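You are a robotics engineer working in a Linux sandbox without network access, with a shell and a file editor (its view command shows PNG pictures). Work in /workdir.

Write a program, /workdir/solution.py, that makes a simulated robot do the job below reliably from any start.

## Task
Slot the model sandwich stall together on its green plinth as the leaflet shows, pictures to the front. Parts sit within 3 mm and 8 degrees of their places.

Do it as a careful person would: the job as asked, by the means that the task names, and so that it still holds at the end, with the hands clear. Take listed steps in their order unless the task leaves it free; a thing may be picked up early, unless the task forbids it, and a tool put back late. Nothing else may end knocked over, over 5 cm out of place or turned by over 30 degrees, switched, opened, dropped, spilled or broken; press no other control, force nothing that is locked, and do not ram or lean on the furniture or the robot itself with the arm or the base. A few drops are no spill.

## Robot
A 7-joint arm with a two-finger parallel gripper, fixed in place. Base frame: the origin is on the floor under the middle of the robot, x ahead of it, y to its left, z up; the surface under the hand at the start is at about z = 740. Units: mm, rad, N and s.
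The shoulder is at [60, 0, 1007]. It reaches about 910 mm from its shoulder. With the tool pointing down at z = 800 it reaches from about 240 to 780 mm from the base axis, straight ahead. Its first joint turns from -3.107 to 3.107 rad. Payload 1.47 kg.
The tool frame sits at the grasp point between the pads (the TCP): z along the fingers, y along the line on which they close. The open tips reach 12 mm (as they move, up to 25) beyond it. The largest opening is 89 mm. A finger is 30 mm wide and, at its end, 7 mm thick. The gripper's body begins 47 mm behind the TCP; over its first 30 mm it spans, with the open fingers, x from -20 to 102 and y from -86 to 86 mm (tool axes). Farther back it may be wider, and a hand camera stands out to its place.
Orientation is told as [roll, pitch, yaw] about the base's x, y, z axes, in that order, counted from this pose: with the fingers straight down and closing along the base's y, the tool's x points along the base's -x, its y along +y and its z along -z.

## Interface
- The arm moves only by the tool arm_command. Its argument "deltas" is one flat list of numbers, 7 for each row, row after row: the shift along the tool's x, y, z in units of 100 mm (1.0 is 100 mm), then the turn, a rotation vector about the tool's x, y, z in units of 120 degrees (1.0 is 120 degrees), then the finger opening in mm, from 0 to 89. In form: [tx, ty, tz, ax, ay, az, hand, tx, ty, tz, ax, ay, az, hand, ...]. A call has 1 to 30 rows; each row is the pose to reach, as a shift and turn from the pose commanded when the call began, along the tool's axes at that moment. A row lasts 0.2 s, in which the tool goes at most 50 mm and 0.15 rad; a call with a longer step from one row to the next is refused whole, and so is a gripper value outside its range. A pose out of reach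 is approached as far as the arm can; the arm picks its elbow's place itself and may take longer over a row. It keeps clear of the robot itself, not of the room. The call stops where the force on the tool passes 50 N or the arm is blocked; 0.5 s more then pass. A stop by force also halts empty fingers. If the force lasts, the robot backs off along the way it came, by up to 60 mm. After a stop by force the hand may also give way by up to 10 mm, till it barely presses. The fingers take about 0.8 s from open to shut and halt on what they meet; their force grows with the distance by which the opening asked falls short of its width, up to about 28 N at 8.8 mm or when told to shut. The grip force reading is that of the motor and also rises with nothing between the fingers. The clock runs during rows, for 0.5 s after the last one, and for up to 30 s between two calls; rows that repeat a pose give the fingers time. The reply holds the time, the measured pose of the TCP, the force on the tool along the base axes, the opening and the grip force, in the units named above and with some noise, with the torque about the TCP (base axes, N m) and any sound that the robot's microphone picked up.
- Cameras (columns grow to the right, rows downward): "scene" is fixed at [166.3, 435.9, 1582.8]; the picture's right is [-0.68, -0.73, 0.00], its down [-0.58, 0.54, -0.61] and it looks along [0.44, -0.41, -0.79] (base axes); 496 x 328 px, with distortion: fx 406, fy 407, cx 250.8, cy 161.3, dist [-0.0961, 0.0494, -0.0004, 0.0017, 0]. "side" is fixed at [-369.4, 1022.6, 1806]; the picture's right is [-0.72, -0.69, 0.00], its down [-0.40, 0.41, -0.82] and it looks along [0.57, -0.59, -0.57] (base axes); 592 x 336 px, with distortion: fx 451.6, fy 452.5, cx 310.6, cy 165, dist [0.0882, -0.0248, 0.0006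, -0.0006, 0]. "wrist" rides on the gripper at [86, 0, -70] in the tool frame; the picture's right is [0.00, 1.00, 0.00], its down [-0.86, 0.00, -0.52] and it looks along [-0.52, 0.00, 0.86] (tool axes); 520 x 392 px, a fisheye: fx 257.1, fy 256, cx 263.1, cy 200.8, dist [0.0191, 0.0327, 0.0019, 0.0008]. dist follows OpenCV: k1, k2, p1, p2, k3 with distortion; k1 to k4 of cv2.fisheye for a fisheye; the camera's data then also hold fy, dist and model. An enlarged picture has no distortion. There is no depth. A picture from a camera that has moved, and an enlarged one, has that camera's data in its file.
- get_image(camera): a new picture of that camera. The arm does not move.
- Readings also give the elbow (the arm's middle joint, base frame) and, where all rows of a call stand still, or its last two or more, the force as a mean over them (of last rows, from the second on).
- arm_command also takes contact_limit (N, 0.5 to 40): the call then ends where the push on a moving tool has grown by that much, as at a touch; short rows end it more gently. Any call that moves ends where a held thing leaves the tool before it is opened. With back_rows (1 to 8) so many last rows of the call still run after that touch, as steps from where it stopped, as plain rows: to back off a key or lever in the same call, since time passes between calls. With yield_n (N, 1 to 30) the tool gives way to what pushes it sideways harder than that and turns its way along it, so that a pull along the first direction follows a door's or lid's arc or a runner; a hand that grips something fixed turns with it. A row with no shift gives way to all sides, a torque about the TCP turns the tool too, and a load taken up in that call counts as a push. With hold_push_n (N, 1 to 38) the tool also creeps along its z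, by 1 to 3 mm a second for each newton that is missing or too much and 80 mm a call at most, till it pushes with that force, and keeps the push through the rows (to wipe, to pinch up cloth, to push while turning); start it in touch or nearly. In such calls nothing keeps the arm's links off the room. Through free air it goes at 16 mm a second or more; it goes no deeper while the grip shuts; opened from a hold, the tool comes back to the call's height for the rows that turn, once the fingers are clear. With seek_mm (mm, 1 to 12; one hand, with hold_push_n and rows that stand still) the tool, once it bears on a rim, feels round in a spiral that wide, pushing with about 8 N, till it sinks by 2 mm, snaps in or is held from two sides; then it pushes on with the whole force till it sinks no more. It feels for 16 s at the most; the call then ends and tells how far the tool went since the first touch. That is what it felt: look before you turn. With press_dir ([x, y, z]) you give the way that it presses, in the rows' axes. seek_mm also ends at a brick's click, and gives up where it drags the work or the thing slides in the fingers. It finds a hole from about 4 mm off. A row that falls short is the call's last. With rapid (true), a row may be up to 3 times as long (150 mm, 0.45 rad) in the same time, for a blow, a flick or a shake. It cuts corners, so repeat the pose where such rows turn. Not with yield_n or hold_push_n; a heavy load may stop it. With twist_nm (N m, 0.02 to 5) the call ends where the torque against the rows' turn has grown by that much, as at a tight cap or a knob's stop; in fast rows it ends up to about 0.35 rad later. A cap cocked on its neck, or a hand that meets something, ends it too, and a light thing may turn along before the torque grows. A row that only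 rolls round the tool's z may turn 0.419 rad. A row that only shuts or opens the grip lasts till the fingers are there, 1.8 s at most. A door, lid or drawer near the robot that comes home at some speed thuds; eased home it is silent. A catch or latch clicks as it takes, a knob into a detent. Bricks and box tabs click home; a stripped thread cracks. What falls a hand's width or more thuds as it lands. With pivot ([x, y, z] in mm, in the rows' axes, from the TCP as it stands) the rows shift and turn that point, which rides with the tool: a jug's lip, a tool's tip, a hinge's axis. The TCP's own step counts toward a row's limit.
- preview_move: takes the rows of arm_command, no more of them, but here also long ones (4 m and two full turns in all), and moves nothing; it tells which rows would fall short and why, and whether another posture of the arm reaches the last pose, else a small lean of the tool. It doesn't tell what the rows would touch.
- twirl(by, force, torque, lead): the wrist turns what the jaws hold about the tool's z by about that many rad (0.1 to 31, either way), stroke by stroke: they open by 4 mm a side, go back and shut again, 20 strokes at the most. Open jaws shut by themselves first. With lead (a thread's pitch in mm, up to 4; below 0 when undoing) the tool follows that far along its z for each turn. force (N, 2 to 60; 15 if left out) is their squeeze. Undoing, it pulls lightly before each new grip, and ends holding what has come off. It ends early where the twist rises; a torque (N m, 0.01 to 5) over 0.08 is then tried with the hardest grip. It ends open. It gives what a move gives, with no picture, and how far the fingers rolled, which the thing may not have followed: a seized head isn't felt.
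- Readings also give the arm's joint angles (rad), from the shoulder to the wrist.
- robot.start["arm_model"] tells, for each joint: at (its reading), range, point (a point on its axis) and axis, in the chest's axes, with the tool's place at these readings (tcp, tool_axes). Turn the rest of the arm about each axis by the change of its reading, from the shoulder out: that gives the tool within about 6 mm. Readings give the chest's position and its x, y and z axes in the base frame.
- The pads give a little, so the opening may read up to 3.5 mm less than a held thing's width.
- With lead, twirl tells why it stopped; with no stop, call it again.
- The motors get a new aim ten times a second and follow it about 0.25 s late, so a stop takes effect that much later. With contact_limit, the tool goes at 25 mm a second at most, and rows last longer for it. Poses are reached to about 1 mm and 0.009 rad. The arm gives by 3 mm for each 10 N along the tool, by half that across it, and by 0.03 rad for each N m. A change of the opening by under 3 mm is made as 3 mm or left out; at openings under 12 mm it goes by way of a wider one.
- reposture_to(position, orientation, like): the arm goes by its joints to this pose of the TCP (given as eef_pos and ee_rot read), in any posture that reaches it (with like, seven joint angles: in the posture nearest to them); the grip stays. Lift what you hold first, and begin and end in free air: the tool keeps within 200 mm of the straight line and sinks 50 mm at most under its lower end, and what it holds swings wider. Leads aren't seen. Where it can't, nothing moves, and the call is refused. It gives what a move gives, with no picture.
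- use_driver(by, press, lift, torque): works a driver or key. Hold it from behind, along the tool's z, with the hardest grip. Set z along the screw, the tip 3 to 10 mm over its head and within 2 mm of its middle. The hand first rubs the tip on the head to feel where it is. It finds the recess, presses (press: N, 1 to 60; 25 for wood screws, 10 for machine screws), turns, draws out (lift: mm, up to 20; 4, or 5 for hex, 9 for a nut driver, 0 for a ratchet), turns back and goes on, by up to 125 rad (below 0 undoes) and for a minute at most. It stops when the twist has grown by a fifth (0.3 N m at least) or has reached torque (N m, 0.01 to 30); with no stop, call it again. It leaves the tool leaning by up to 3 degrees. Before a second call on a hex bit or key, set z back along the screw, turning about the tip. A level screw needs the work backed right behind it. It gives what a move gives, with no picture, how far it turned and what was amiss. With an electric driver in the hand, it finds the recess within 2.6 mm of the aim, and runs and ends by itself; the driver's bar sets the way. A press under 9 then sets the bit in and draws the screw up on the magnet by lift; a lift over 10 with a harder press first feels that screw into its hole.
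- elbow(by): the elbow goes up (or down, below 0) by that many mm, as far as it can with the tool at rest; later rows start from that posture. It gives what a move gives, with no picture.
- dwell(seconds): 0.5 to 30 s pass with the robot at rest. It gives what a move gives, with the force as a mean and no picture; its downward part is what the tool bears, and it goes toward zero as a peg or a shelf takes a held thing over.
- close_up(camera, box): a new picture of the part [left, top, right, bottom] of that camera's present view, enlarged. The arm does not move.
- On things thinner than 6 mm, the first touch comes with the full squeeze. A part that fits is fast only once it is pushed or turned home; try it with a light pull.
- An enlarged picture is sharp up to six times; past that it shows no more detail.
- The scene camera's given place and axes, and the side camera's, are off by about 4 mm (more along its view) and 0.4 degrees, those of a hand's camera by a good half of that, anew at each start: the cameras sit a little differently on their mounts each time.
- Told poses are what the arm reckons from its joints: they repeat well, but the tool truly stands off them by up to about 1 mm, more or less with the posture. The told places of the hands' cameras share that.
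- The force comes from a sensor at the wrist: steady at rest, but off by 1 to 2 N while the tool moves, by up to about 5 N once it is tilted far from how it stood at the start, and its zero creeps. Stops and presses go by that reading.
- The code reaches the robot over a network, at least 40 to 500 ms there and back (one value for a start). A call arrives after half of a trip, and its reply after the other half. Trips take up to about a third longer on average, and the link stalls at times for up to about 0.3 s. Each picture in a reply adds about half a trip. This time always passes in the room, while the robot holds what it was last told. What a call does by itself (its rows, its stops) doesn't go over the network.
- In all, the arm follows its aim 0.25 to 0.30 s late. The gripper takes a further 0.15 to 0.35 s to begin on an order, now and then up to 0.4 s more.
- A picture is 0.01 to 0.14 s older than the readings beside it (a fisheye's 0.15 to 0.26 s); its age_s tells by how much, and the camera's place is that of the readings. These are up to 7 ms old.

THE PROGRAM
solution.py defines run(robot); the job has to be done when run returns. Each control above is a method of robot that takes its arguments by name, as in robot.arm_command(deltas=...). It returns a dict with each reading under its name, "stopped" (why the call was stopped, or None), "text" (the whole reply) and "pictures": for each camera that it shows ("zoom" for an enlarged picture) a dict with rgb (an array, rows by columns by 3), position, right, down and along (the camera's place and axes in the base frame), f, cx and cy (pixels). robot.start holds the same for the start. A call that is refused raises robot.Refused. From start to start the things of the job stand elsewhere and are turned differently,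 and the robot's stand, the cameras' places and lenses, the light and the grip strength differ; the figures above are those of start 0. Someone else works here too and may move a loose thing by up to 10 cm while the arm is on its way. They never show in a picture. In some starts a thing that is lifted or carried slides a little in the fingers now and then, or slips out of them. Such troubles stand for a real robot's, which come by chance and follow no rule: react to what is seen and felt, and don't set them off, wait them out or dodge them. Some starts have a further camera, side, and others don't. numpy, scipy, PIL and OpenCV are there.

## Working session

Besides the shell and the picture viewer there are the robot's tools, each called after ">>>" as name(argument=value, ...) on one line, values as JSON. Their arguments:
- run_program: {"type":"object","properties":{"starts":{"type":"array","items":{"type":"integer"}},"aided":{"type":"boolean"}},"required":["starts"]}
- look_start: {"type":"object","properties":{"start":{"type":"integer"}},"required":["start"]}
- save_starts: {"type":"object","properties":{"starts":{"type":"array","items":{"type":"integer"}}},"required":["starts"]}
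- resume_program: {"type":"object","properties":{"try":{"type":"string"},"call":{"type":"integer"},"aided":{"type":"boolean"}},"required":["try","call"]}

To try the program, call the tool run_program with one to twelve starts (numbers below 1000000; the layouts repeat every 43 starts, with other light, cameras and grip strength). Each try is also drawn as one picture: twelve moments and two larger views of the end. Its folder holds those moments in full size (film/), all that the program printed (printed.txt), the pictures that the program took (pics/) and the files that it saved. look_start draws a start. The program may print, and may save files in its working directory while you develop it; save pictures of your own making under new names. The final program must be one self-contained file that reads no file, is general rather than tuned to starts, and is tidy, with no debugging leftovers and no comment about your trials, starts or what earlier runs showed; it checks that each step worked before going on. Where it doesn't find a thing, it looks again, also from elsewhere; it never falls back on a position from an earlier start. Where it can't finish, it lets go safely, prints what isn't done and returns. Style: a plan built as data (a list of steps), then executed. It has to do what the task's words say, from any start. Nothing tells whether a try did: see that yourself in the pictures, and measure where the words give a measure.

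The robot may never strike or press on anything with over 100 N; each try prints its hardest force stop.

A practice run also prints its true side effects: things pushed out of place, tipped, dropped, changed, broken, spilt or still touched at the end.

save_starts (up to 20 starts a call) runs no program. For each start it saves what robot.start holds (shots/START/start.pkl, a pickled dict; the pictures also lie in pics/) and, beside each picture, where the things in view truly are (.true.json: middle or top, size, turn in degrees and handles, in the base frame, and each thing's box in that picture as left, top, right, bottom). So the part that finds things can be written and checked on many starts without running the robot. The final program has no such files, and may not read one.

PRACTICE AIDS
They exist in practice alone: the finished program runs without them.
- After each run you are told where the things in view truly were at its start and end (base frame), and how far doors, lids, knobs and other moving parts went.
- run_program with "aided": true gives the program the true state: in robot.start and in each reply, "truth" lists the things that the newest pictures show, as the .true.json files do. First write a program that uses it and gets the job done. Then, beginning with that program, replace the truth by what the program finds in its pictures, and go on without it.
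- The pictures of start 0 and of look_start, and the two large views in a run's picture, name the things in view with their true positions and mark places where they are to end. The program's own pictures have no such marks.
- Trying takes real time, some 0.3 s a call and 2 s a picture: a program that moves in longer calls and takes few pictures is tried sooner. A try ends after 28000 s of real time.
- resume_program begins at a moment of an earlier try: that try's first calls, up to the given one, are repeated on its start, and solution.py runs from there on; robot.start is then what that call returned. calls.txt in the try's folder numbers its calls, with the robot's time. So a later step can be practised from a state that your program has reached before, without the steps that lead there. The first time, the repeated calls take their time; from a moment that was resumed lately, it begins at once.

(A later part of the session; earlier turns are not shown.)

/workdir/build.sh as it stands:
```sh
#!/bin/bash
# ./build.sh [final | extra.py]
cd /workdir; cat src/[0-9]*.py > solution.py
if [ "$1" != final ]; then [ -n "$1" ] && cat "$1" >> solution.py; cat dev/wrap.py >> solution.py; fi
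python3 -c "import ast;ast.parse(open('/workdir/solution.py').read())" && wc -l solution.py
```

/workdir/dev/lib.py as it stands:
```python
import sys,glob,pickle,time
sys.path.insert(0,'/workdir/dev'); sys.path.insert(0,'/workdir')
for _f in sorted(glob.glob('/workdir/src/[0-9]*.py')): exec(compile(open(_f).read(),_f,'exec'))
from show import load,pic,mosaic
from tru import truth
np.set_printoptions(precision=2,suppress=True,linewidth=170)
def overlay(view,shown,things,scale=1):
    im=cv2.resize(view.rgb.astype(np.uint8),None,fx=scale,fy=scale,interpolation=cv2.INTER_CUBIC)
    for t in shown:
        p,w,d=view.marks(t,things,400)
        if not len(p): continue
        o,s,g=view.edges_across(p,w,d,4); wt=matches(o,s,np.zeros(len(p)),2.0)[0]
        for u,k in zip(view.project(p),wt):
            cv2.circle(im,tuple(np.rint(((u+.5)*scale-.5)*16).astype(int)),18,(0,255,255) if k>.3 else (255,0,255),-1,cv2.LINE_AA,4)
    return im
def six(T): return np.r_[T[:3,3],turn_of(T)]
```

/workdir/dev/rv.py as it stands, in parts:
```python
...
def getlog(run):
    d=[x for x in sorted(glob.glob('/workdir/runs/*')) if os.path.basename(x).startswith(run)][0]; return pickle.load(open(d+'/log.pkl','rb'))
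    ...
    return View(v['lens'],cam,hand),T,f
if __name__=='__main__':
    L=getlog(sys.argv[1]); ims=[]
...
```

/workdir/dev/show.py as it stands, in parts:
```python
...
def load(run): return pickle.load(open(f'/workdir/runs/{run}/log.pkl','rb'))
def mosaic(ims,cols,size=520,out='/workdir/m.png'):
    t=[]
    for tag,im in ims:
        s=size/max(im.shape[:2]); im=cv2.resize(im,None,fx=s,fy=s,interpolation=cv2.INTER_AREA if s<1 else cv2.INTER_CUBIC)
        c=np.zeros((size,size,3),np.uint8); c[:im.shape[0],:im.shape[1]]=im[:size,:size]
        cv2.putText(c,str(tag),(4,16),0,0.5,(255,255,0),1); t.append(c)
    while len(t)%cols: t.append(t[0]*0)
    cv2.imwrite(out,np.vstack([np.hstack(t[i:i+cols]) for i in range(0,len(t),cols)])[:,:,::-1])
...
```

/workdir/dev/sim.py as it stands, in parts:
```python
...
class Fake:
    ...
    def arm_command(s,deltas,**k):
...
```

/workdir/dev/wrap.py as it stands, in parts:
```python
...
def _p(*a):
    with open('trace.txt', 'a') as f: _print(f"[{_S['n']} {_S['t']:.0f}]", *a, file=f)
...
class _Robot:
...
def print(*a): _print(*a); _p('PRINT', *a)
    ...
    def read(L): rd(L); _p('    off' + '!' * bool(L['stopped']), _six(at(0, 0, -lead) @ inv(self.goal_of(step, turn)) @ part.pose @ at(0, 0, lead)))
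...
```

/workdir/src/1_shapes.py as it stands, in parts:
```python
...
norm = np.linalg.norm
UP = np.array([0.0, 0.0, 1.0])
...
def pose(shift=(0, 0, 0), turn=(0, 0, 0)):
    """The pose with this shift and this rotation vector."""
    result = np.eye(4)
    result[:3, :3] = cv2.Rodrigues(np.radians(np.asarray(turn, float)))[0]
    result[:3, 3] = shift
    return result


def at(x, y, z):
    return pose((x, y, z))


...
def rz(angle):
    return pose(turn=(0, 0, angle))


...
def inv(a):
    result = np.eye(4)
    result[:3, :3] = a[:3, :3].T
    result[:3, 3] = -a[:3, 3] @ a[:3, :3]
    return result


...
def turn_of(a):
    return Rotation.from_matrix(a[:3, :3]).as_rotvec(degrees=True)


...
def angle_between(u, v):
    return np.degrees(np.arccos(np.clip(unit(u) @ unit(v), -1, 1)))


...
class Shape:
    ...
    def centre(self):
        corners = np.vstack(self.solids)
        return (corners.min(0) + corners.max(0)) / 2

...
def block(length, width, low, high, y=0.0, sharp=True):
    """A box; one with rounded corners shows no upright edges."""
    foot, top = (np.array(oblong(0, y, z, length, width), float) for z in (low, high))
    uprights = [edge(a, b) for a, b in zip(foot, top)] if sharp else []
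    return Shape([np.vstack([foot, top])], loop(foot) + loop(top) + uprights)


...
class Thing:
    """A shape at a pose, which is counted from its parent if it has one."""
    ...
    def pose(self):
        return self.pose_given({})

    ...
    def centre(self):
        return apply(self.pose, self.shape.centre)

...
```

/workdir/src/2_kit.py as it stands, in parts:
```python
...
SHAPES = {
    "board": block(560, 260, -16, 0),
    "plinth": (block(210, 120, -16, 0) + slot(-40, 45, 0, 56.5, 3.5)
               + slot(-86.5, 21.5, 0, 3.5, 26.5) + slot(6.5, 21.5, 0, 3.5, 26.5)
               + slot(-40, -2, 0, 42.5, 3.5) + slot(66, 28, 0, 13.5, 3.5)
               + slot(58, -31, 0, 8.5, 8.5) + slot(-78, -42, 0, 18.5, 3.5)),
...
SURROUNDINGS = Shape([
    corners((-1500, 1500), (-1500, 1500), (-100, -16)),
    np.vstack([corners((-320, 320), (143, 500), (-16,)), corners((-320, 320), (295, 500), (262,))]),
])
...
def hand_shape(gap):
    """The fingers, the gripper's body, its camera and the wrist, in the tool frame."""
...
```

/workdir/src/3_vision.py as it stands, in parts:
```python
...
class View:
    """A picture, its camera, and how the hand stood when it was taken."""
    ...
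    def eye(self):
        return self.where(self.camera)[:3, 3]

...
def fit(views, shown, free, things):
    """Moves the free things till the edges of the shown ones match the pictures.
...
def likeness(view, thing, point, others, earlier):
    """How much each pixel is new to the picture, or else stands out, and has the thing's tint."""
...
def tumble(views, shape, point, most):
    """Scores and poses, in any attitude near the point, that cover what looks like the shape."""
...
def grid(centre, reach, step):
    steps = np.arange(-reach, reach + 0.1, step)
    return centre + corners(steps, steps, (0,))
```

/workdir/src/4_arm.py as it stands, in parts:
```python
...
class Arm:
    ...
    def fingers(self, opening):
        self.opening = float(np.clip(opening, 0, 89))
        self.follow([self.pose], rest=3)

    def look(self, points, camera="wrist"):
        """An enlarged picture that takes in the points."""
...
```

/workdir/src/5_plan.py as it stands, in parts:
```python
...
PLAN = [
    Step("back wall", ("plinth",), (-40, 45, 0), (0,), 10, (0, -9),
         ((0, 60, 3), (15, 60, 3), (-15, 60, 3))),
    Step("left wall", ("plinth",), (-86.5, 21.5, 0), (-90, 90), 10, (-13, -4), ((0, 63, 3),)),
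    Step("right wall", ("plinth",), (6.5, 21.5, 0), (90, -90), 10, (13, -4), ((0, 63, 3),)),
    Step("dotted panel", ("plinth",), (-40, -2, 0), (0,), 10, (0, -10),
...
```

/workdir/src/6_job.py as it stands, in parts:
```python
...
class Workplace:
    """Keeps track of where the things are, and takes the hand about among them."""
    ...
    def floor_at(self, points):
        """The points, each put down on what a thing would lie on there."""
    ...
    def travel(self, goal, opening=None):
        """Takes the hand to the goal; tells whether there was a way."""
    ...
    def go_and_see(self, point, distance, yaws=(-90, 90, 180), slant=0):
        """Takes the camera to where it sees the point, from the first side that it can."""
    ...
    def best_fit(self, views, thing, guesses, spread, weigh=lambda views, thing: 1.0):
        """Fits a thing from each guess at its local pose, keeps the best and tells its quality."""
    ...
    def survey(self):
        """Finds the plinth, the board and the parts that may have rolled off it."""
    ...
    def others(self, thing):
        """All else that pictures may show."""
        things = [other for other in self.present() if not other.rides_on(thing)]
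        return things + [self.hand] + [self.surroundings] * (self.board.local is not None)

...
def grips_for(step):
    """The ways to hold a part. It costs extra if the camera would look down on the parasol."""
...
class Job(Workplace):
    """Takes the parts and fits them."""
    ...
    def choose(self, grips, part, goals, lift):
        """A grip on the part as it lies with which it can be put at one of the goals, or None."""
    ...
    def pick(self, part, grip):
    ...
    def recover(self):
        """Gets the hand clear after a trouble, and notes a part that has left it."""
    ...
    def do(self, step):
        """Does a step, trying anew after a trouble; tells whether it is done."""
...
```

>>> run_program(starts=[2,4], aided=true)

```text
start 2: the program ran to its end; ended at 3258 s after 889 calls; force stops 1, the hardest at 52 N; side effects: none; picture: runs/023_start2/film.png
truly, at the start (base frame, mm): stall back wall middle [685.0, 265.0, 788.0], turned -90.0 degrees; stall side wall middle [600.0, 305.0, 791.0], turned -90.0 degrees; stall side wall middle [685.0, -175.0, 791.0], turned -90.0 degrees; dotted stall panel middle [600.0, -135.0, 770.0], turned -90.0 degrees; model chalkboard middle [515.0, -80.0, 771.0], turned -90.0 degrees; dark tree half middle [685.0, -100.0, 787.0], turned -90.0 degrees; stall counter middle [680.0, -10.0, 769.0], turned -90.0 degrees; striped stall roof middle [679.0, 117.0, 774.0], turned -90.0 degrees; stall sign middle [515.0, 265.0, 767.0], turned -90.0 degrees; pale tree half middle [600.0, 225.0, 780.0], turned -90.0 degrees; model table middle [515.0, -130.0, 764.0], turned -90.0 degrees; model parasol middle [515.0, -188.0, 783.0], turned -90.0 degrees; blue napkin middle [594.0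, -408.0, 764.0], its own corners [[649.0, -351.0, 779.0], [585.0, -361.0, 753.0], [542.0, -510.0, 773.0], [672.0, -435.0, 754.0]], 25% lying open; stall plinth middle [550.0, 65.0, 764.0], turned -90.0 degrees
truly, at the end (base frame, mm): stall back wall middle [671.0, 247.0, 798.0], turned -88.0 degrees; stall side wall middle [600.0, 305.0, 791.0], turned -90.0 degrees; stall side wall middle [685.0, -175.0, 791.0], turned -90.0 degrees; dotted stall panel middle [600.0, -135.0, 770.0], turned -90.0 degrees; model chalkboard middle [515.0, -80.0, 771.0], turned -90.0 degrees; dark tree half middle [685.0, -100.0, 787.0], turned -90.0 degrees; stall counter middle [680.0, -10.0, 769.0], turned -90.0 degrees; striped stall roof middle [679.0, 117.0, 774.0], turned -90.0 degrees; stall sign middle [515.0, 265.0, 767.0], turned -90.0 degrees; pale tree half middle [600.0, 225.0, 780.0], turned -90.0 degrees; model table middle [515.0, -130.0, 764.0], turned -90.0 degrees; model parasol middle [515.0, -188.0, 783.0], turned -90.0 degrees
back wall: the arm stopped on its way (dropped for practice)
back wall: the back wall was not found
back wall: the arm stopped on its way (stopped in row 10: the force on the tool passed its limit at 52 N (the readings are from after the stop); the commanded pose is now the measured one)
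back wall: the back wall was not found
back wall: the back wall was not found
not done: back wall
calls 889 time 3258.1 pics 389 cpu 1096

start 4: the program ran to its end; ended at 3140 s after 885 calls; force stops 0; side effects: none; picture: runs/023_start4/film.png
truly, at the start (base frame, mm): stall back wall middle [685.0, 215.0, 788.0], turned -90.0 degrees; stall side wall middle [600.0, 255.0, 791.0], turned -90.0 degrees; stall side wall middle [685.0, -225.0, 791.0], turned -90.0 degrees; dotted stall panel middle [600.0, -185.0, 770.0], turned -90.0 degrees; model chalkboard middle [515.0, -130.0, 771.0], turned -90.0 degrees; dark tree half middle [685.0, -150.0, 787.0], turned -90.0 degrees; stall counter middle [680.0, -60.0, 769.0], turned -90.0 degrees; striped stall roof middle [679.0, 67.0, 774.0], turned -90.0 degrees; stall sign middle [515.0, 215.0, 767.0], turned -90.0 degrees; pale tree half middle [600.0, 175.0, 780.0], turned -90.0 degrees; model table middle [515.0, -180.0, 764.0], turned -90.0 degrees; model parasol middle [515.0, -238.0, 783.0], turned -90.0 degrees
truly, at the end (base frame, mm): stall back wall middle [656.0, 156.0, 806.0], turned -90.0 degrees; stall side wall middle [600.0, 255.0, 791.0], turned -90.0 degrees; stall side wall middle [685.0, -225.0, 791.0], turned -90.0 degrees; dotted stall panel middle [600.0, -185.0, 770.0], turned -90.0 degrees; model chalkboard middle [515.0, -130.0, 771.0], turned -90.0 degrees; dark tree half middle [685.0, -150.0, 787.0], turned -90.0 degrees; stall counter middle [680.0, -60.0, 769.0], turned -90.0 degrees; striped stall roof middle [679.0, 67.0, 774.0], turned -90.0 degrees; stall sign middle [515.0, 215.0, 767.0], turned -90.0 degrees; pale tree half middle [600.0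, 175.0, 780.0], turned -90.0 degrees; model table middle [515.0, -180.0, 764.0], turned -90.0 degrees; model parasol middle [515.0, -238.0, 783.0], turned -90.0 degrees
back wall: the arm stopped on its way (dropped for practice)
back wall: the back wall was not found
back wall: the back wall was not found
back wall: the back wall was not found
back wall: the back wall was not found
not done: back wall
calls 885 time 3140.3 pics 388 cpu 1126
```

```bash
cd /workdir; for s in 2 4; do awk '/INJECT/{f=1} f' runs/023_start$s/trace.txt | grep -v "@arm\|TRUTH" | cut -c1-130 | head -42 | grep -v "fit#[0-9]* .*q=0.[0-3]"; done; grep -B6 "passed its limit" runs/023_start2/trace.txt | cut -c1-220 | head -8
```

```text
[32 84] INJECT DROP back wall [672.07 248.51 871.39]
[34 88] PRINT back wall: the arm stopped on its way (dropped for practice)
[34 88] >> recover
[36 92] >> find back wall
[36 92] >> examine back wall
[41 106]     fit# credence 1.00 [684.9  264.47 787.92] 0
[41 106] << examine (array([684.72, 264.07, 787.79]), False) cpu 2.2
[43 112] >> examine back wall
[47 125]     fit# credence 1.00 [634.7  216.6  757.23] 87
[47 125]     fit# credence 1.00 [635.05 208.   757.13] 87
[47 125]     fit# credence 1.00 [641.21 225.64 759.16] 89
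[47 125]     fit# credence 1.00 [639.5  233.43 758.07] 89
[47 125]     fit# credence 1.00 [639.37 249.   758.23] 92
[47 125]     fit# credence 1.00 [629.81 238.73 756.9 ] 89
[47 125]     fit# credence 1.00 [638.47 238.64 756.87] 90
[47 125]     fit# credence 0.00 [642.76 240.34 754.35] 88
[49 132]     fit# credence 0.00 [628.8 238.6 755.5] 91
[49 132]     fit# credence 0.00 [677.79 251.16 750.27] 94
[49 132]     fit# credence 1.00 [667.01 248.34 753.62] 97
[49 132]     fit# credence 1.00 [675.48 241.58 755.79] 97
[49 132]     fit# credence 1.00 [669.2  244.81 756.41] 90
[49 132]     fit# credence 0.00 [669.75 239.24 752.49] 87
[49 132]     fit# credence 1.00 [679.38 250.39 757.12] 86
[49 132]     fit# credence 1.00 [673.4  244.14 754.87] 97
[30 68] INJECT DROP back wall [655.54 138.19 846.91]
[32 72] PRINT back wall: the arm stopped on its way (dropped for practice)
[32 72] >> recover
[34 76] >> find back wall
[36 78] >> examine back wall
[40 92]   fit#19 v[12, 13] q=0.50 back wall:[ 0.6  -1.2  -2.7  -3.84 -4.1   1.42]
[40 92]     fit# credence 0.00 [683.95 137.6  755.77] 86
[40 92]     fit# credence 1.00 [683.44 135.74 756.56] 90
[40 92]   fit#21 v[12, 13] q=0.41 back wall:[-0.49 -1.05  3.18  2.33 -2.44 -0.61]
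[40 92]     fit# credence 0.00 [684.42 144.91 755.92] 92
[40 92]     fit# credence 0.00 [682.77 121.14 756.68] 93
[40 92]     fit# credence 1.00 [675.59 156.71 756.91] 90
[40 92]     fit# credence 1.00 [684.67 150.18 756.62] 91
[40 92]     fit# credence 1.00 [652.47 143.5  757.37] 90
[40 92]     fit# credence 1.00 [675.89 172.8  756.38] 91
[42 97]     fit# credence 1.00 [683.81 149.95 756.77] 91
[42 97]     fit# credence 0.78 [768.23  97.6  783.98] 82
[42 97]     fit# credence 0.85 [776.75 123.04 779.7 ] 76
[42 97]     fit# credence 1.00 [671.85 175.28 786.39] 92
[42 97]     fit# credence 1.00 [665.04 175.23 778.85] 93
[42 97]     fit# credence 1.00 [676.06 170.81 773.61] 110
[42 97]     fit# credence 1.00 [659.   178.9  775.11] 98
[42 97]     fit# credence 1.00 [678.83 163.32 781.41] 83
[42 97]     fit# credence 1.00 [680.08 158.97 775.37] 74
[42 97] << examine (array([683.64, 138.2 , 756.97]), False) cpu 7.6
[42 97] >> examine back wall
[445 1566]   fit#929 v[191, 192, 193] q=0.30 back wall:[-1.37 -1.77  3.2   2.42  5.07  0.97]
[445 1566]     fit# credence 1.00 [ 586.23 -455.29  746.28] 93
[445 1566]   fit#930 v[191, 192, 193] q=0.25 back wall:[-1.02 -0.14 -1.46  1.88 -4.6   1.46]
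[445 1566]     fit# credence 0.00 [ 578.46 -456.83  736.89] 88
[445 1566] << examine (array([ 572.  , -472.  ,  741.28]), False) cpu 9.6
[445 1566] >> examine back wall
[446 1574] @arm 30 [ 571.4 -480.   919.2] [-6.6 -4.  77.7] F [-1.7  5.3  2.5] g 9.9 0.1 stopped in row 10: the force on the tool passed its limit at stops so far: 1, the hardest at 52 N
[446 1574] PRINT back wall: the arm stopped on its way (stopped in row 10: the force on the tool passed its limit at 52 N (the readings are from after the stop); the commanded pose is now the measured one)
```

```bash
cd /workdir/dev; cat > e1.py <<'E'
# e1.py RUN part x y z views... : offline examine
from rv import *
def setup(run,name,idx):
    L=getlog(run); k=[i for i,f in enumerate(L['fits']) if idx[0] in f['views']][0]; P=L['fits'][k]['pre'][0]
    k0=[i for i,f in enumerate(L['fits']) if f['shown']==['parasol']][-1 if name!='parasol' else 0]; P0=L['fits'][k0]['post'][0]
    w=Workplace.__new__(Workplace); w.hand=Thing('hand'); w.things={n:Thing(n,s,P.get(n)) for n,s in SHAPES.items()}; w.board,w.plinth=w.things['board'],w.things['plinth']
    w.surroundings=Thing('s',SURROUNDINGS,np.eye(4),w.board); w.wrist=Thing('wrist',None,inv(P['hand'])@P['wrist'],w.hand); part=w.things[name]; w.lost={part}
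    def mk(i): v=L['views'][i]; w.hand.shape=hand_shape(round(v['gap']*2)/2); w.hand.local=v['hand']; r=View(v['lens'],w.wrist,w.hand); r.idx=i; return r
    b=[f['views'] for f in L['fits'] if f['shown']==['board']][0]
    w.earlier=[mk(i) for i in range(b[0]-3,b[1]+1)]
    for o in w.earlier: o.known|={t:P0[n] for n,t in w.things.items() if n in P0}|{w.surroundings:P0['board']}
    return w,part,[mk(i) for i in idx]
def show(w,part,views):
    ims=[]
    for v in views: ims.append((str(v.idx),np.ascontiguousarray(overlay(v,[part],[part,*w.others(part)])[::-1,::-1])))
    for v in views: ims.append(('',np.ascontiguousarray(np.repeat((255*v.alike).astype(np.uint8)[::-1,::-1,None],3,2))))
    mosaic(ims,len(views),400)
if __name__=='__main__':
    point=np.array(sys.argv[3:6],float); w,part,views=setup(sys.argv[1],sys.argv[2],[int(a) for a in sys.argv[6:]])
    for v in views: v.alike=likeness(v,part,point,w.others(part),w.earlier)
    t0=time.time(); F=tumble(views,part.shape,point,8); print(time.time()-t0)
    for s,g in F: q=w.best_fit(views,part,[g],(3,3,3,5,5,5),w.credence); print(round(s),six(g).round(),round(q,2),part.centre.round(),round(angle_between(part.pose[:3,2],UP)))
    w.best_fit(views,part,[g for s,g in F],(3,3,3,5,5,5),w.credence); show(w,part,views)
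E
python3 e1.py 023_start4 "back wall" 683 138 757 12 13 14
```

```text
1.4523561000823975
8324 [813.  93. 760. -80. -30.  20.] 0.0 [681. 138. 757.] 90
8164 [782. 131. 794.  84.  -4.   7.] 0.25 [781.  99. 798.] 85
6453 [694. 193. 785.  96. -29. -64.] 0.09 [668. 175. 783.] 98
6335 [ 667.  201.  787.   22. -146.   99.] 0.18 [674. 170. 777.] 114
6297 [703. 162. 772. -46. -69.  67.] 0.15 [680. 156. 779.] 80
6287 [686. 200. 778.  99. -27. -56.] 0.09 [660. 181. 774.] 97
6282 [709. 187. 767.  76. -37. -79.] 0.27 [681. 176. 775.] 79
6256 [ 632.  146.  813. -111.   87.    0.] 0.24 [643. 160. 791.] 137
```

View /workdir/m.png

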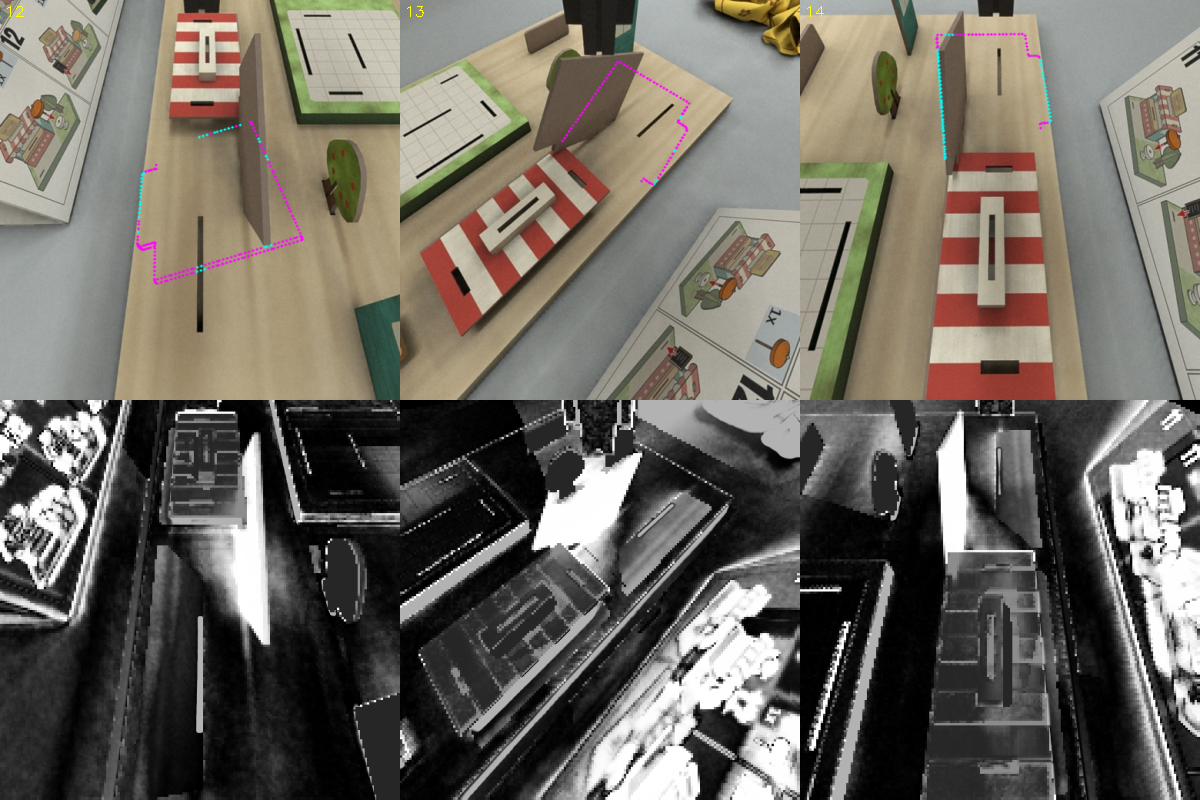

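```bash
cd /workdir; cat > dev/drop.py <<'E'

_DROP = dict(p=0.3, parts=None, left=3, seed=0)
def _inject(job, part, rng):
    arm = job.arm; f0 = arm.follow
    def follow(path, **k):
        del arm.follow
        far = [k for k, p in enumerate(path) if k and norm((p - path[0])[:2, 3]) > 8] or [len(path) - 1]
        n = max(0, rng.choice(far) - 2); a = max(0, n - 6)
        if a: f0(path[:a], rest=0)
        back, deltas = inv(arm.pose), []
        for k in range(a, min(len(path), n + 5)):
            step = back @ path[k]; deltas += [*step[:3, 3] / 100, *turn_of(step) / 120, arm.gap + 4 if k >= n else 0]
        arm.read(arm.robot.arm_command(deltas=[float(d) for d in deltas]))
        _p('INJECT DROP', part.name, part.centre); arm.fingers(0); arm.stopped = 'dropped for practice'; return False
    arm.follow = follow
def _rng(job): return _DROP.setdefault('rng', np.random.default_rng(int(abs(job.arm.lenses['scene']['f'] * 1000 + _DROP['seed']))))
_seat0 = Job.seat
def _seat(self, step, part):
    rng = _rng(self)
    if (part.name in _DROP['parts'] if _DROP['parts'] else rng.random() < _DROP['p']) and _DROP['left'] > 0 and part.name not in _DROP.setdefault('done', set()):
        _DROP['left'] -= 1; _DROP['done'].add(part.name); _inject(self, part, rng)
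    return _seat0(self, step, part)
Job.seat = _seat
E
cp dev/drop.py dev/collect.py; cat >> dev/collect.py <<'E'
_DROP.update(left=0)
_SETS = [([], ['back wall', 'right wall', 'counter', 'sign']), ([], ['left wall', 'dotted panel', 'roof', 'dark tree']),
         (['back wall', 'left wall', 'right wall', 'dotted panel'], ['counter', 'roof', 'pale tree', 'chalkboard']),
         (['back wall', 'left wall', 'right wall', 'roof'], ['sign', 'dark tree', 'table', 'chalkboard'])]
def run(robot):
    job = Job(robot); job.survey(); rng = _rng(job); arm = job.arm; out = []
    build, drops = _SETS[{2: 0, 4: 1, 10: 2, 16: 3}.get(-1, _KEY(job))]
    steps = {s.part: s for s in PLAN}
    for n in build: job.do(steps[n])
    for n in drops:
        step, part = steps[n], job.things[n]
        goal = job.plinth.pose @ at(*step.place) @ rz(step.turns[0])
        try:
            grip = job.choose([g for g in grips_for(step) if not g.by_edges], part, [goal], 20); job.pick(part, grip)
            _inject(job, part, rng); job.travel(pose((-10, 0, step.depth + 15)) @ goal @ inv(part.local))
        except Trouble: job.recover()
        except Exception as e: print(n, 'skip', e); continue
        last = part.centre; job.go_and_see(job.floor_at([last])[0], 330); wide = arm.look(grid(job.floor_at([last])[0], 180, 180))
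        T = _S['truth']; T = T['things'] if isinstance(T, dict) else T
        T = [t for t in T if 'yaw' in t and n.split()[-1] in t['name'].split() and (n.split()[0] in t['name'] or 'side wall' in t['name'] and n != 'back wall')]
        if not T: print(n, 'unseen'); continue
        t = min(T, key=lambda t: norm(np.array(t['centre']) - last)); point = job.floor_at([t['centre'] + rng.normal(size=3) * 10])[0]
        reach = part.shape.radius + 35; idx = []
        for yaws in [(-90, 90), (180, 135, -135), (90, 45, -45)]:
            if job.go_and_see(point, 170 + 0.8 * reach, yaws, 12): idx.append(arm.look(grid(point, reach, reach)).idx)
        job.fit([wide], [job.plinth], {job.plinth: (0.01,) * 6})
        out.append(dict(name=n, truth=t, last=last, point=point, wide=wide.idx, views=idx, fit=len(_LOG) - 1))
        job.clutter.append(Thing('c', block(60, 60, -60, 45), pose(t['centre'])))
        print(n, t['centre'], t['yaw'], t['tilt'], 'from', last.round())
    _pk.dump(out, open('drops.pkl', 'wb'))
def _KEY(job): return int(job.arm.lenses['scene']['f'] * 10) % 4
E
./build.sh dev/collect.py; cd dev; python3 - <<'E'
import pickle,collections
d=collections.defaultdict(list)
for n in (2,4,10,16,23,25,32,40,41,45,47): 
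    s=pickle.load(open(f'/workdir/shots/{n}/start.pkl','rb')); d[int(s['pictures']['scene']['f']*10)%4].append(n)
print(dict(d))
E
```

```text
1871 solution.py
{3: [2, 40, 45], 2: [4], 0: [10, 16, 23, 25, 47], 1: [32, 41]}
```

>>> run_program(starts=[2,40,4,10,23,32,41,53], aided=true)

```text
start 2: the program ran to its end; ended at 403 s after 169 calls; force stops 0; side effects: none; picture: runs/024_start2/film.png
truly, at the start (base frame, mm): stall back wall middle [685.0, 265.0, 788.0], turned -90.0 degrees; stall side wall middle [600.0, 305.0, 791.0], turned -90.0 degrees; stall side wall middle [685.0, -175.0, 791.0], turned -90.0 degrees; dotted stall panel middle [600.0, -135.0, 770.0], turned -90.0 degrees; model chalkboard middle [515.0, -80.0, 771.0], turned -90.0 degrees; dark tree half middle [685.0, -100.0, 787.0], turned -90.0 degrees; stall counter middle [680.0, -10.0, 769.0], turned -90.0 degrees; striped stall roof middle [679.0, 117.0, 774.0], turned -90.0 degrees; stall sign middle [515.0, 265.0, 767.0], turned -90.0 degrees; pale tree half middle [600.0, 225.0, 780.0], turned -90.0 degrees; model table middle [515.0, -130.0, 764.0], turned -90.0 degrees; model parasol middle [515.0, -188.0, 783.0], turned -90.0 degrees; blue napkin middle [594.0, -408.0, 764.0], its own corners [[649.0, -351.0, 779.0], [585.0, -361.0, 753.0], [542.0, -510.0, 773.0], [672.0, -435.0, 754.0]], 25% lying open; stall plinth middle [550.0, 65.0, 764.0], turned -90.0 degrees
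truly, at the end (base frame, mm): stall back wall middle [595.0, 105.0, 804.0], turned -90.0 degrees; stall side wall middle [572.0, 152.0, 807.0], turned 180.0 degrees; stall side wall middle [571.0, 59.0, 807.0], turned 179.0 degrees; dotted stall panel middle [600.0, -135.0, 770.0], turned -90.0 degrees; model chalkboard middle [458.0, -15.0, 754.0], turned -90.0 degrees; dark tree half middle [685.0, -100.0, 787.0], turned -91.0 degrees; stall counter middle [680.0, -10.0, 769.0], turned -90.0 degrees; striped stall roof middle [567.0, 105.0, 848.0], turned -91.0 degrees; stall sign middle [539.0, 199.0, 779.0], turned -89.0 degrees; pale tree half middle [600.0, 225.0, 780.0], turned -90.0 degrees; model table middle [510.0, -129.0, 769.0], turned -122.0 degrees; model parasol middle [515.0, -188.0, 783.0], turned -90.0 degrees; stall plinth middle [550.0, 65.0, 764.0], turned -90.0 degrees; stall parts board middle [595.0, 65.0, 756.0], turned -90.0 degrees; stall leaflet middle [861.0, 67.0, 873.0], turned -93.0 degrees; blue napkin middle [594.0, -408.0, 764.0], its own corners [[649.0, -351.0, 779.0], [585.0, -361.0, 753.0], [542.0, -510.0, 773.0], [672.0, -435.0, 754.0]], 25% lying open
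sign [539.0, 199.0, 779.0] -89.0 8 from [555. 123. 908.]
dark tree [685.0, -100.0, 787.0] -91.0 0 from [638. -46. 842.]
table [510.0, -129.0, 769.0] -121.0 21 from [ 514. -131.  788.]
chalkboard [458.0, -15.0, 754.0] -90.0 120 from [515.  71. 896.]
calls 169 time 402.1 pics 50 cpu 31

start 40: the program ran to its end; ended at 451 s after 257 calls; force stops 0; side effects: none; picture: runs/024_start40/film.png
truly, at the start (base frame, mm): stall back wall middle [685.0, 315.0, 788.0], turned -90.0 degrees; stall side wall middle [600.0, 355.0, 791.0], turned -90.0 degrees; stall side wall middle [685.0, -125.0, 791.0], turned -90.0 degrees; dotted stall panel middle [600.0, -85.0, 770.0], turned -90.0 degrees; model chalkboard middle [515.0, -30.0, 771.0], turned -90.0 degrees; dark tree half middle [685.0, -50.0, 787.0], turned -90.0 degrees; stall counter middle [680.0, 40.0, 769.0], turned -90.0 degrees; striped stall roof middle [679.0, 167.0, 774.0], turned -90.0 degrees; stall sign middle [515.0, 315.0, 767.0], turned -90.0 degrees; pale tree half middle [600.0, 275.0, 780.0], turned -90.0 degrees; model table middle [515.0, -80.0, 764.0], turned -90.0 degrees; model parasol middle [515.0, -138.0, 783.0], turned -90.0 degrees; stall plinth middle [550.0, 115.0, 764.0], turned -90.0 degrees; stall parts board middle [595.0, 115.0, 756.0], turned -90.0 degrees
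truly, at the end (base frame, mm): stall back wall middle [596.0, 155.0, 804.0], turned -90.0 degrees; stall side wall middle [572.0, 201.0, 807.0], turned -180.0 degrees; stall side wall middle [572.0, 108.0, 807.0], turned 180.0 degrees; dotted stall panel middle [600.0, -85.0, 770.0], turned -90.0 degrees; model chalkboard middle [542.0, 129.0, 773.0], turned -90.0 degrees; dark tree half middle [594.0, 21.0, 773.0], turned -95.0 degrees; stall counter middle [680.0, 40.0, 769.0], turned -90.0 degrees; striped stall roof middle [567.0, 155.0, 848.0], turned -90.0 degrees; stall sign middle [493.0, 315.0, 757.0], turned -90.0 degrees; pale tree half middle [600.0, 275.0, 780.0], turned -90.0 degrees; model table middle [516.0, -80.0, 764.0], turned -90.0 degrees; model parasol middle [516.0, -138.0, 783.0], turned -90.0 degrees; stall plinth middle [550.0, 115.0, 764.0], turned -90.0 degrees; stall parts board middle [595.0, 115.0, 756.0], turned -90.0 degrees; stall leaflet middle [849.0, 156.0, 873.0], turned -93.0 degrees
roof: the roof does not go in
sign [493.0, 315.0, 757.0] -90.0 90 from [550. 202. 906.]
dark tree [594.0, 21.0, 773.0] -95.0 90 from [567.  49. 828.]
table [516.0, -80.0, 764.0] -90.0 0 from [516.  -4. 838.]
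chalkboard [542.0, 129.0, 773.0] -90.0 90 from [498. 193. 892.]
calls 257 time 451.1 pics 84 cpu 52

start 4: the program ran to its end; ended at 239 s after 112 calls; force stops 0; side effects: none; picture: runs/024_start4/film.png
truly, at the start (base frame, mm): stall back wall middle [685.0, 215.0, 788.0], turned -90.0 degrees; stall side wall middle [600.0, 255.0, 791.0], turned -90.0 degrees; stall side wall middle [685.0, -225.0, 791.0], turned -90.0 degrees; dotted stall panel middle [600.0, -185.0, 770.0], turned -90.0 degrees; model chalkboard middle [515.0, -130.0, 771.0], turned -90.0 degrees; dark tree half middle [685.0, -150.0, 787.0], turned -90.0 degrees; stall counter middle [680.0, -60.0, 769.0], turned -90.0 degrees; striped stall roof middle [679.0, 67.0, 774.0], turned -90.0 degrees; stall sign middle [515.0, 215.0, 767.0], turned -90.0 degrees; pale tree half middle [600.0, 175.0, 780.0], turned -90.0 degrees; model table middle [515.0, -180.0, 764.0], turned -90.0 degrees; model parasol middle [515.0, -238.0, 783.0], turned -90.0 degrees
truly, at the end (base frame, mm): stall back wall middle [594.0, 52.0, 804.0], turned -90.0 degrees; stall side wall middle [571.0, 99.0, 807.0], turned 180.0 degrees; stall side wall middle [570.0, 6.0, 807.0], turned -180.0 degrees; dotted stall panel middle [547.0, 52.0, 786.0], turned -90.0 degrees; model chalkboard middle [515.0, -130.0, 771.0], turned -90.0 degrees; dark tree half middle [685.0, -150.0, 787.0], turned -90.0 degrees; stall counter middle [716.0, -61.0, 759.0], turned -93.0 degrees; striped stall roof middle [679.0, 67.0, 774.0], turned -90.0 degrees; stall sign middle [515.0, 215.0, 767.0], turned -90.0 degrees; pale tree half middle [600.0, 175.0, 780.0], turned -90.0 degrees; model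 table middle [515.0, -180.0, 764.0], turned -90.0 degrees; model parasol middle [515.0, -238.0, 783.0], turned -90.0 degrees; stall leaflet middle [871.0, -22.0, 873.0], turned -89.0 degrees; stall parts board middle [595.0, 15.0, 756.0], turned -90.0 degrees; stall plinth middle [549.0, 12.0, 764.0], turned -90.0 degrees
rm.gap, self.held) > 12 and self.travel(goal):
                                                         ~~~~~~~~~~~^^^^^^
  File "solution.py", line 1114, in travel
    raise Trouble(f"the arm stopped on its way ({arm.stopped})")
<run_path>.Trouble: the arm stopped on its way (dropped for practice)

calls 112 time 238.7 pics 35 cpu 29

start 10: the program ran to its end; ended at 229 s after 100 calls; force stops 0; side effects: none; picture: runs/024_start10/film.png
truly, at the start (base frame, mm): stall back wall middle [735.0, 265.0, 788.0], turned -90.0 degrees; stall side wall middle [650.0, 305.0, 791.0], turned -90.0 degrees; stall side wall middle [735.0, -175.0, 791.0], turned -90.0 degrees; dotted stall panel middle [650.0, -135.0, 770.0], turned -90.0 degrees; model chalkboard middle [565.0, -80.0, 771.0], turned -90.0 degrees; dark tree half middle [735.0, -100.0, 787.0], turned -90.0 degrees; stall counter middle [730.0, -10.0, 769.0], turned -90.0 degrees; striped stall roof middle [729.0, 117.0, 774.0], turned -90.0 degrees; stall sign middle [565.0, 265.0, 767.0], turned -90.0 degrees; pale tree half middle [650.0, 225.0, 780.0], turned -90.0 degrees; model table middle [565.0, -130.0, 764.0], turned -90.0 degrees; model parasol middle [565.0, -188.0, 783.0], turned -90.0 degrees; stall plinth middle [600.0, 65.0, 764.0], turned -90.0 degrees
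truly, at the end (base frame, mm): stall back wall middle [587.0, 99.0, 773.0], turned -90.0 degrees; stall side wall middle [650.0, 305.0, 791.0], turned -90.0 degrees; stall side wall middle [772.0, -49.0, 757.0], turned -28.0 degrees; dotted stall panel middle [650.0, -135.0, 770.0], turned -90.0 degrees; model chalkboard middle [565.0, -80.0, 771.0], turned -90.0 degrees; dark tree half middle [735.0, -100.0, 787.0], turned -90.0 degrees; stall counter middle [610.0, 97.0, 778.0], turned -87.0 degrees; striped stall roof middle [729.0, 117.0, 774.0], turned -90.0 degrees; stall sign middle [543.0, 265.0, 757.0], turned -90.0 degrees; pale tree half middle [650.0, 225.0, 780.0], turned -90.0 degrees; model table middle [565.0, -130.0, 764.0], turned -90.0 degrees; model parasol middle [565.0, -188.0, 783.0], turned -90.0 degrees; stall plinth middle [600.0, 65.0, 764.0], turned -90.0 degrees; stall parts board middle [645.0, 65.0, 756.0], turned -90.0 degrees; yellow napkin middle [730.0, 541.0, 763.0], its own corners [[683.0, 555.0, 740.0], [653.0, 506.0, 792.0], [830.0, 519.0, 768.0], [771.0, 505.0, 740.0]], 20% lying open; stall leaflet middle [903.0, 46.0, 873.0], turned -90.0 degrees
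back wall [587.0, 99.0, 773.0] -90.0 90 from [635. 105. 828.]
right wall [772.0, -49.0, 757.0] -28.0 90 from [672. -12. 897.]
counter [610.0, 97.0, 778.0] -87.0 0 from [587. 104. 829.]
sign [543.0, 265.0, 757.0] -90.0 90 from [596. 150. 870.]
calls 100 time 228.8 pics 29 cpu 23

start 23: the program ran to its end; ended at 217 s after 101 calls; force stops 0; side effects: none; picture: runs/024_start23/film.png
truly, at the start (base frame, mm): stall back wall middle [685.0, 265.0, 788.0], turned -90.0 degrees; stall side wall middle [600.0, 305.0, 791.0], turned -90.0 degrees; stall side wall middle [685.0, -175.0, 791.0], turned -90.0 degrees; dotted stall panel middle [600.0, -135.0, 770.0], turned -90.0 degrees; model chalkboard middle [515.0, -80.0, 771.0], turned -90.0 degrees; dark tree half middle [685.0, -100.0, 787.0], turned -90.0 degrees; stall counter middle [680.0, -10.0, 769.0], turned -90.0 degrees; striped stall roof middle [679.0, 117.0, 774.0], turned -90.0 degrees; stall sign middle [515.0, 265.0, 767.0], turned -90.0 degrees; pale tree half middle [600.0, 225.0, 780.0], turned -90.0 degrees; model table middle [515.0, -130.0, 764.0], turned -90.0 degrees; model parasol middle [515.0, -188.0, 783.0], turned -90.0 degrees; stall plinth middle [550.0, 65.0, 764.0], turned -90.0 degrees; stall parts board middle [595.0, 65.0, 756.0], turned -90.0 degrees
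truly, at the end (base frame, mm): stall back wall middle [590.0, 136.0, 773.0], turned -92.0 degrees; stall side wall middle [600.0, 305.0, 791.0], turned -90.0 degrees; stall side wall middle [577.0, 93.0, 776.0], turned -7.0 degrees; dotted stall panel middle [600.0, -135.0, 770.0], turned -90.0 degrees; model chalkboard middle [515.0, -80.0, 771.0], turned -90.0 degrees; dark tree half middle [685.0, -100.0, 787.0], turned -90.0 degrees; stall counter middle [598.0, 58.0, 780.0], turned -93.0 degrees; striped stall roof middle [679.0, 117.0, 774.0], turned -90.0 degrees; stall sign middle [573.0, 138.0, 779.0], turned -93.0 degrees; pale tree half middle [600.0, 225.0, 780.0], turned -90.0 degrees; model table middle [515.0, -130.0, 764.0], turned -90.0 degrees; model parasol middle [515.0, -188.0, 783.0], turned -90.0 degrees; stall plinth middle [550.0, 65.0, 764.0], turned -90.0 degrees; stall parts board middle [595.0, 65.0, 756.0], turned -90.0 degrees; stall leaflet middle [860.0, 58.0, 873.0], turned -88.0 degrees
back wall [590.0, 136.0, 773.0] -92.0 90 from [586. 105. 844.]
right wall [577.0, 93.0, 776.0] -7.0 90 from [562.  60. 846.]
counter [597.0, 58.0, 779.0] -93.0 5 from [571.  81. 853.]
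sign [573.0, 138.0, 779.0] -93.0 90 from [558. 106. 896.]
calls 101 time 216.8 pics 30 cpu 22

start 32: the program ran to its end; ended at 235 s after 103 calls; force stops 0; side effects: none; picture: runs/024_start32/film.png
truly, at the start (base frame, mm): stall back wall middle [685.0, 315.0, 788.0], turned -90.0 degrees; stall side wall middle [600.0, 355.0, 791.0], turned -90.0 degrees; stall side wall middle [685.0, -125.0, 791.0], turned -90.0 degrees; dotted stall panel middle [600.0, -85.0, 770.0], turned -90.0 degrees; model chalkboard middle [515.0, -30.0, 771.0], turned -90.0 degrees; dark tree half middle [685.0, -50.0, 787.0], turned -90.0 degrees; stall counter middle [680.0, 40.0, 769.0], turned -90.0 degrees; striped stall roof middle [679.0, 167.0, 774.0], turned -90.0 degrees; stall sign middle [515.0, 315.0, 767.0], turned -90.0 degrees; pale tree half middle [600.0, 275.0, 780.0], turned -90.0 degrees; model table middle [515.0, -80.0, 764.0], turned -90.0 degrees; model parasol middle [515.0, -138.0, 783.0], turned -90.0 degrees; stall plinth middle [550.0, 115.0, 764.0], turned -90.0 degrees; stall parts board middle [595.0, 115.0, 756.0], turned -90.0 degrees; blue napkin middle [594.0, -357.0, 764.0], its own corners [[649.0, -301.0, 779.0], [585.0, -311.0, 753.0], [542.0, -460.0, 773.0], [672.0, -385.0, 754.0]], 25% lying open
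truly, at the end (base frame, mm): stall back wall middle [685.0, 315.0, 788.0], turned -90.0 degrees; stall side wall middle [511.0, 260.0, 757.0], turned -71.0 degrees; stall side wall middle [685.0, -125.0, 791.0], turned -90.0 degrees; dotted stall panel middle [537.0, 82.0, 773.0], turned -88.0 degrees; model chalkboard middle [515.0, -30.0, 771.0], turned -90.0 degrees; dark tree half middle [564.0, 25.0, 775.0], turned -86.0 degrees; stall counter middle [680.0, 40.0, 769.0], turned -90.0 degrees; striped stall roof middle [580.0, 169.0, 779.0], turned -88.0 degrees; stall sign middle [515.0, 316.0, 767.0], turned -90.0 degrees; pale tree half middle [600.0, 275.0, 780.0], turned -90.0 degrees; model table middle [515.0, -80.0, 764.0], turned -90.0 degrees; model parasol middle [515.0, -138.0, 783.0], turned -90.0 degrees; stall plinth middle [550.0, 115.0, 764.0], turned -90.0 degrees; stall parts board middle [595.0, 115.0, 756.0], turned -90.0 degrees; stall leaflet middle [858.0, 143.0, 873.0], turned -92.0 degrees; blue napkin middle [594.0, -357.0, 764.0], its own corners [[649.0, -301.0, 779.0], [585.0, -311.0, 753.0], [542.0, -460.0, 773.0], [672.0, -385.0, 754.0]], 25% lying open
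left wall [511.0, 260.0, 757.0] -71.0 90 from [564. 241. 896.]
dotted panel [537.0, 82.0, 773.0] -88.0 90 from [536. 156. 825.]
roof [580.0, 169.0, 779.0] -88.0 9 from [557. 155. 868.]
dark tree [564.0, 25.0, 775.0] -86.0 89 from [568.  51. 826.]
calls 103 time 234.8 pics 30 cpu 22

start 41: the program ran to its end; ended at 196 s after 98 calls; force stops 0; side effects: none; picture: runs/024_start41/film.png
truly, at the start (base frame, mm): stall back wall middle [735.0, 365.0, 788.0], turned -90.0 degrees; stall side wall middle [650.0, 405.0, 791.0], turned -90.0 degrees; stall side wall middle [735.0, -75.0, 791.0], turned -90.0 degrees; dotted stall panel middle [650.0, -35.0, 770.0], turned -90.0 degrees; model chalkboard middle [565.0, 20.0, 771.0], turned -90.0 degrees; dark tree half middle [735.0, 0.0, 787.0], turned -90.0 degrees; stall counter middle [730.0, 90.0, 769.0], turned -90.0 degrees; striped stall roof middle [729.0, 217.0, 774.0], turned -90.0 degrees; stall sign middle [565.0, 365.0, 767.0], turned -90.0 degrees; pale tree half middle [650.0, 325.0, 780.0], turned -90.0 degrees; model table middle [565.0, -30.0, 764.0], turned -90.0 degrees; model parasol middle [565.0, -88.0, 783.0], turned -90.0 degrees; stall plinth middle [600.0, 165.0, 764.0], turned -90.0 degrees; stall parts board middle [645.0, 165.0, 756.0], turned -90.0 degrees
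truly, at the end (base frame, mm): stall back wall middle [735.0, 365.0, 788.0], turned -90.0 degrees; stall side wall middle [688.0, 406.0, 757.0], turned -90.0 degrees; stall side wall middle [735.0, -75.0, 791.0], turned -90.0 degrees; dotted stall panel middle [607.0, 76.0, 773.0], turned -90.0 degrees; model chalkboard middle [565.0, 20.0, 771.0], turned -90.0 degrees; dark tree half middle [669.0, 90.0, 768.0], turned -159.0 degrees; stall counter middle [730.0, 90.0, 769.0], turned -90.0 degrees; striped stall roof middle [679.0, 231.0, 770.0], turned -86.0 degrees; stall sign middle [565.0, 365.0, 767.0], turned -90.0 degrees; pale tree half middle [650.0, 325.0, 780.0], turned -90.0 degrees; model table middle [565.0, -30.0, 764.0], turned -90.0 degrees; model parasol middle [565.0, -88.0, 783.0], turned -90.0 degrees; stall plinth middle [600.0, 165.0, 764.0], turned -90.0 degrees; stall parts board middle [645.0, 165.0, 756.0], turned -90.0 degrees; stall leaflet middle [921.0, 138.0, 873.0], turned -90.0 degrees; blue napkin middle [644.0, -308.0, 764.0], its own corners [[699.0, -251.0, 779.0], [635.0, -261.0, 753.0], [592.0, -410.0, 773.0], [722.0, -335.0, 754.0]], 25% lying open
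left wall [688.0, 406.0, 757.0] -90.0 90 from [647. 380. 879.]
dotted panel [607.0, 76.0, 773.0] -90.0 90 from [608. 164. 826.]
roof [679.0, 231.0, 770.0] -86.0 26 from [627. 214. 861.]
dark tree [669.0, 90.0, 768.0] -159.0 81 from [655.  83. 828.]
calls 98 time 195.9 pics 29 cpu 25

start 53: the program ran to its end; ended at 234 s after 101 calls; force stops 0; side effects: stall tree0 is still touched; picture: runs/024_start53/film.png
truly, at the start (base frame, mm): stall back wall middle [735.0, 265.0, 788.0], turned -90.0 degrees; stall side wall middle [650.0, 305.0, 791.0], turned -90.0 degrees; stall side wall middle [735.0, -175.0, 791.0], turned -90.0 degrees; dotted stall panel middle [650.0, -135.0, 770.0], turned -90.0 degrees; model chalkboard middle [565.0, -80.0, 771.0], turned -90.0 degrees; dark tree half middle [735.0, -100.0, 787.0], turned -90.0 degrees; stall counter middle [730.0, -10.0, 769.0], turned -90.0 degrees; striped stall roof middle [729.0, 117.0, 774.0], turned -90.0 degrees; stall sign middle [565.0, 265.0, 767.0], turned -90.0 degrees; pale tree half middle [650.0, 225.0, 780.0], turned -90.0 degrees; model table middle [565.0, -130.0, 764.0], turned -90.0 degrees; model parasol middle [565.0, -188.0, 783.0], turned -90.0 degrees; stall plinth middle [600.0, 65.0, 764.0], turned -90.0 degrees
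truly, at the end (base frame, mm): stall back wall middle [735.0, 265.0, 788.0], turned -90.0 degrees; stall side wall middle [678.0, 155.0, 775.0], turned 0.0 degrees; stall side wall middle [735.0, -175.0, 791.0], turned -90.0 degrees; dotted stall panel middle [650.0, -135.0, 770.0], turned -90.0 degrees; model chalkboard middle [565.0, -80.0, 771.0], turned -90.0 degrees; dark tree half middle [620.0, -8.0, 880.0], turned 90.0 degrees; stall counter middle [730.0, -10.0, 769.0], turned -90.0 degrees; striped stall roof middle [699.0, 112.0, 772.0], turned -90.0 degrees; stall sign middle [565.0, 265.0, 767.0], turned -90.0 degrees; pale tree half middle [650.0, 225.0, 780.0], turned -90.0 degrees; model table middle [565.0, -130.0, 764.0], turned -90.0 degrees; model parasol middle [565.0, -188.0, 783.0], turned -90.0 degrees; stall plinth middle [600.0, 65.0, 764.0], turned -90.0 degrees; stall parts board middle [645.0, 65.0, 756.0], turned -90.0 degrees; stall leaflet middle [903.0, 46.0, 873.0], turned -90.0 degrees; blue napkin middle [644.0, -407.0, 764.0], its own corners [[699.0, -351.0, 779.0], [635.0, -361.0, 753.0], [592.0, -510.0, 773.0], [722.0, -435.0, 754.0]], 25% lying open
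left wall [644.0, 151.0, 773.0] -164.0 90 from [612. 152. 887.]
dotted panel [650.0, -135.0, 770.0] -90.0 0 from [639. -32. 857.]
roof [699.0, 112.0, 772.0] -90.0 10 from [625. 108. 870.]
dark tree [624.0, -18.0, 970.0] -90.0 10 from [624.  -4. 859.]
calls 101 time 233.8 pics 30 cpu 23
```

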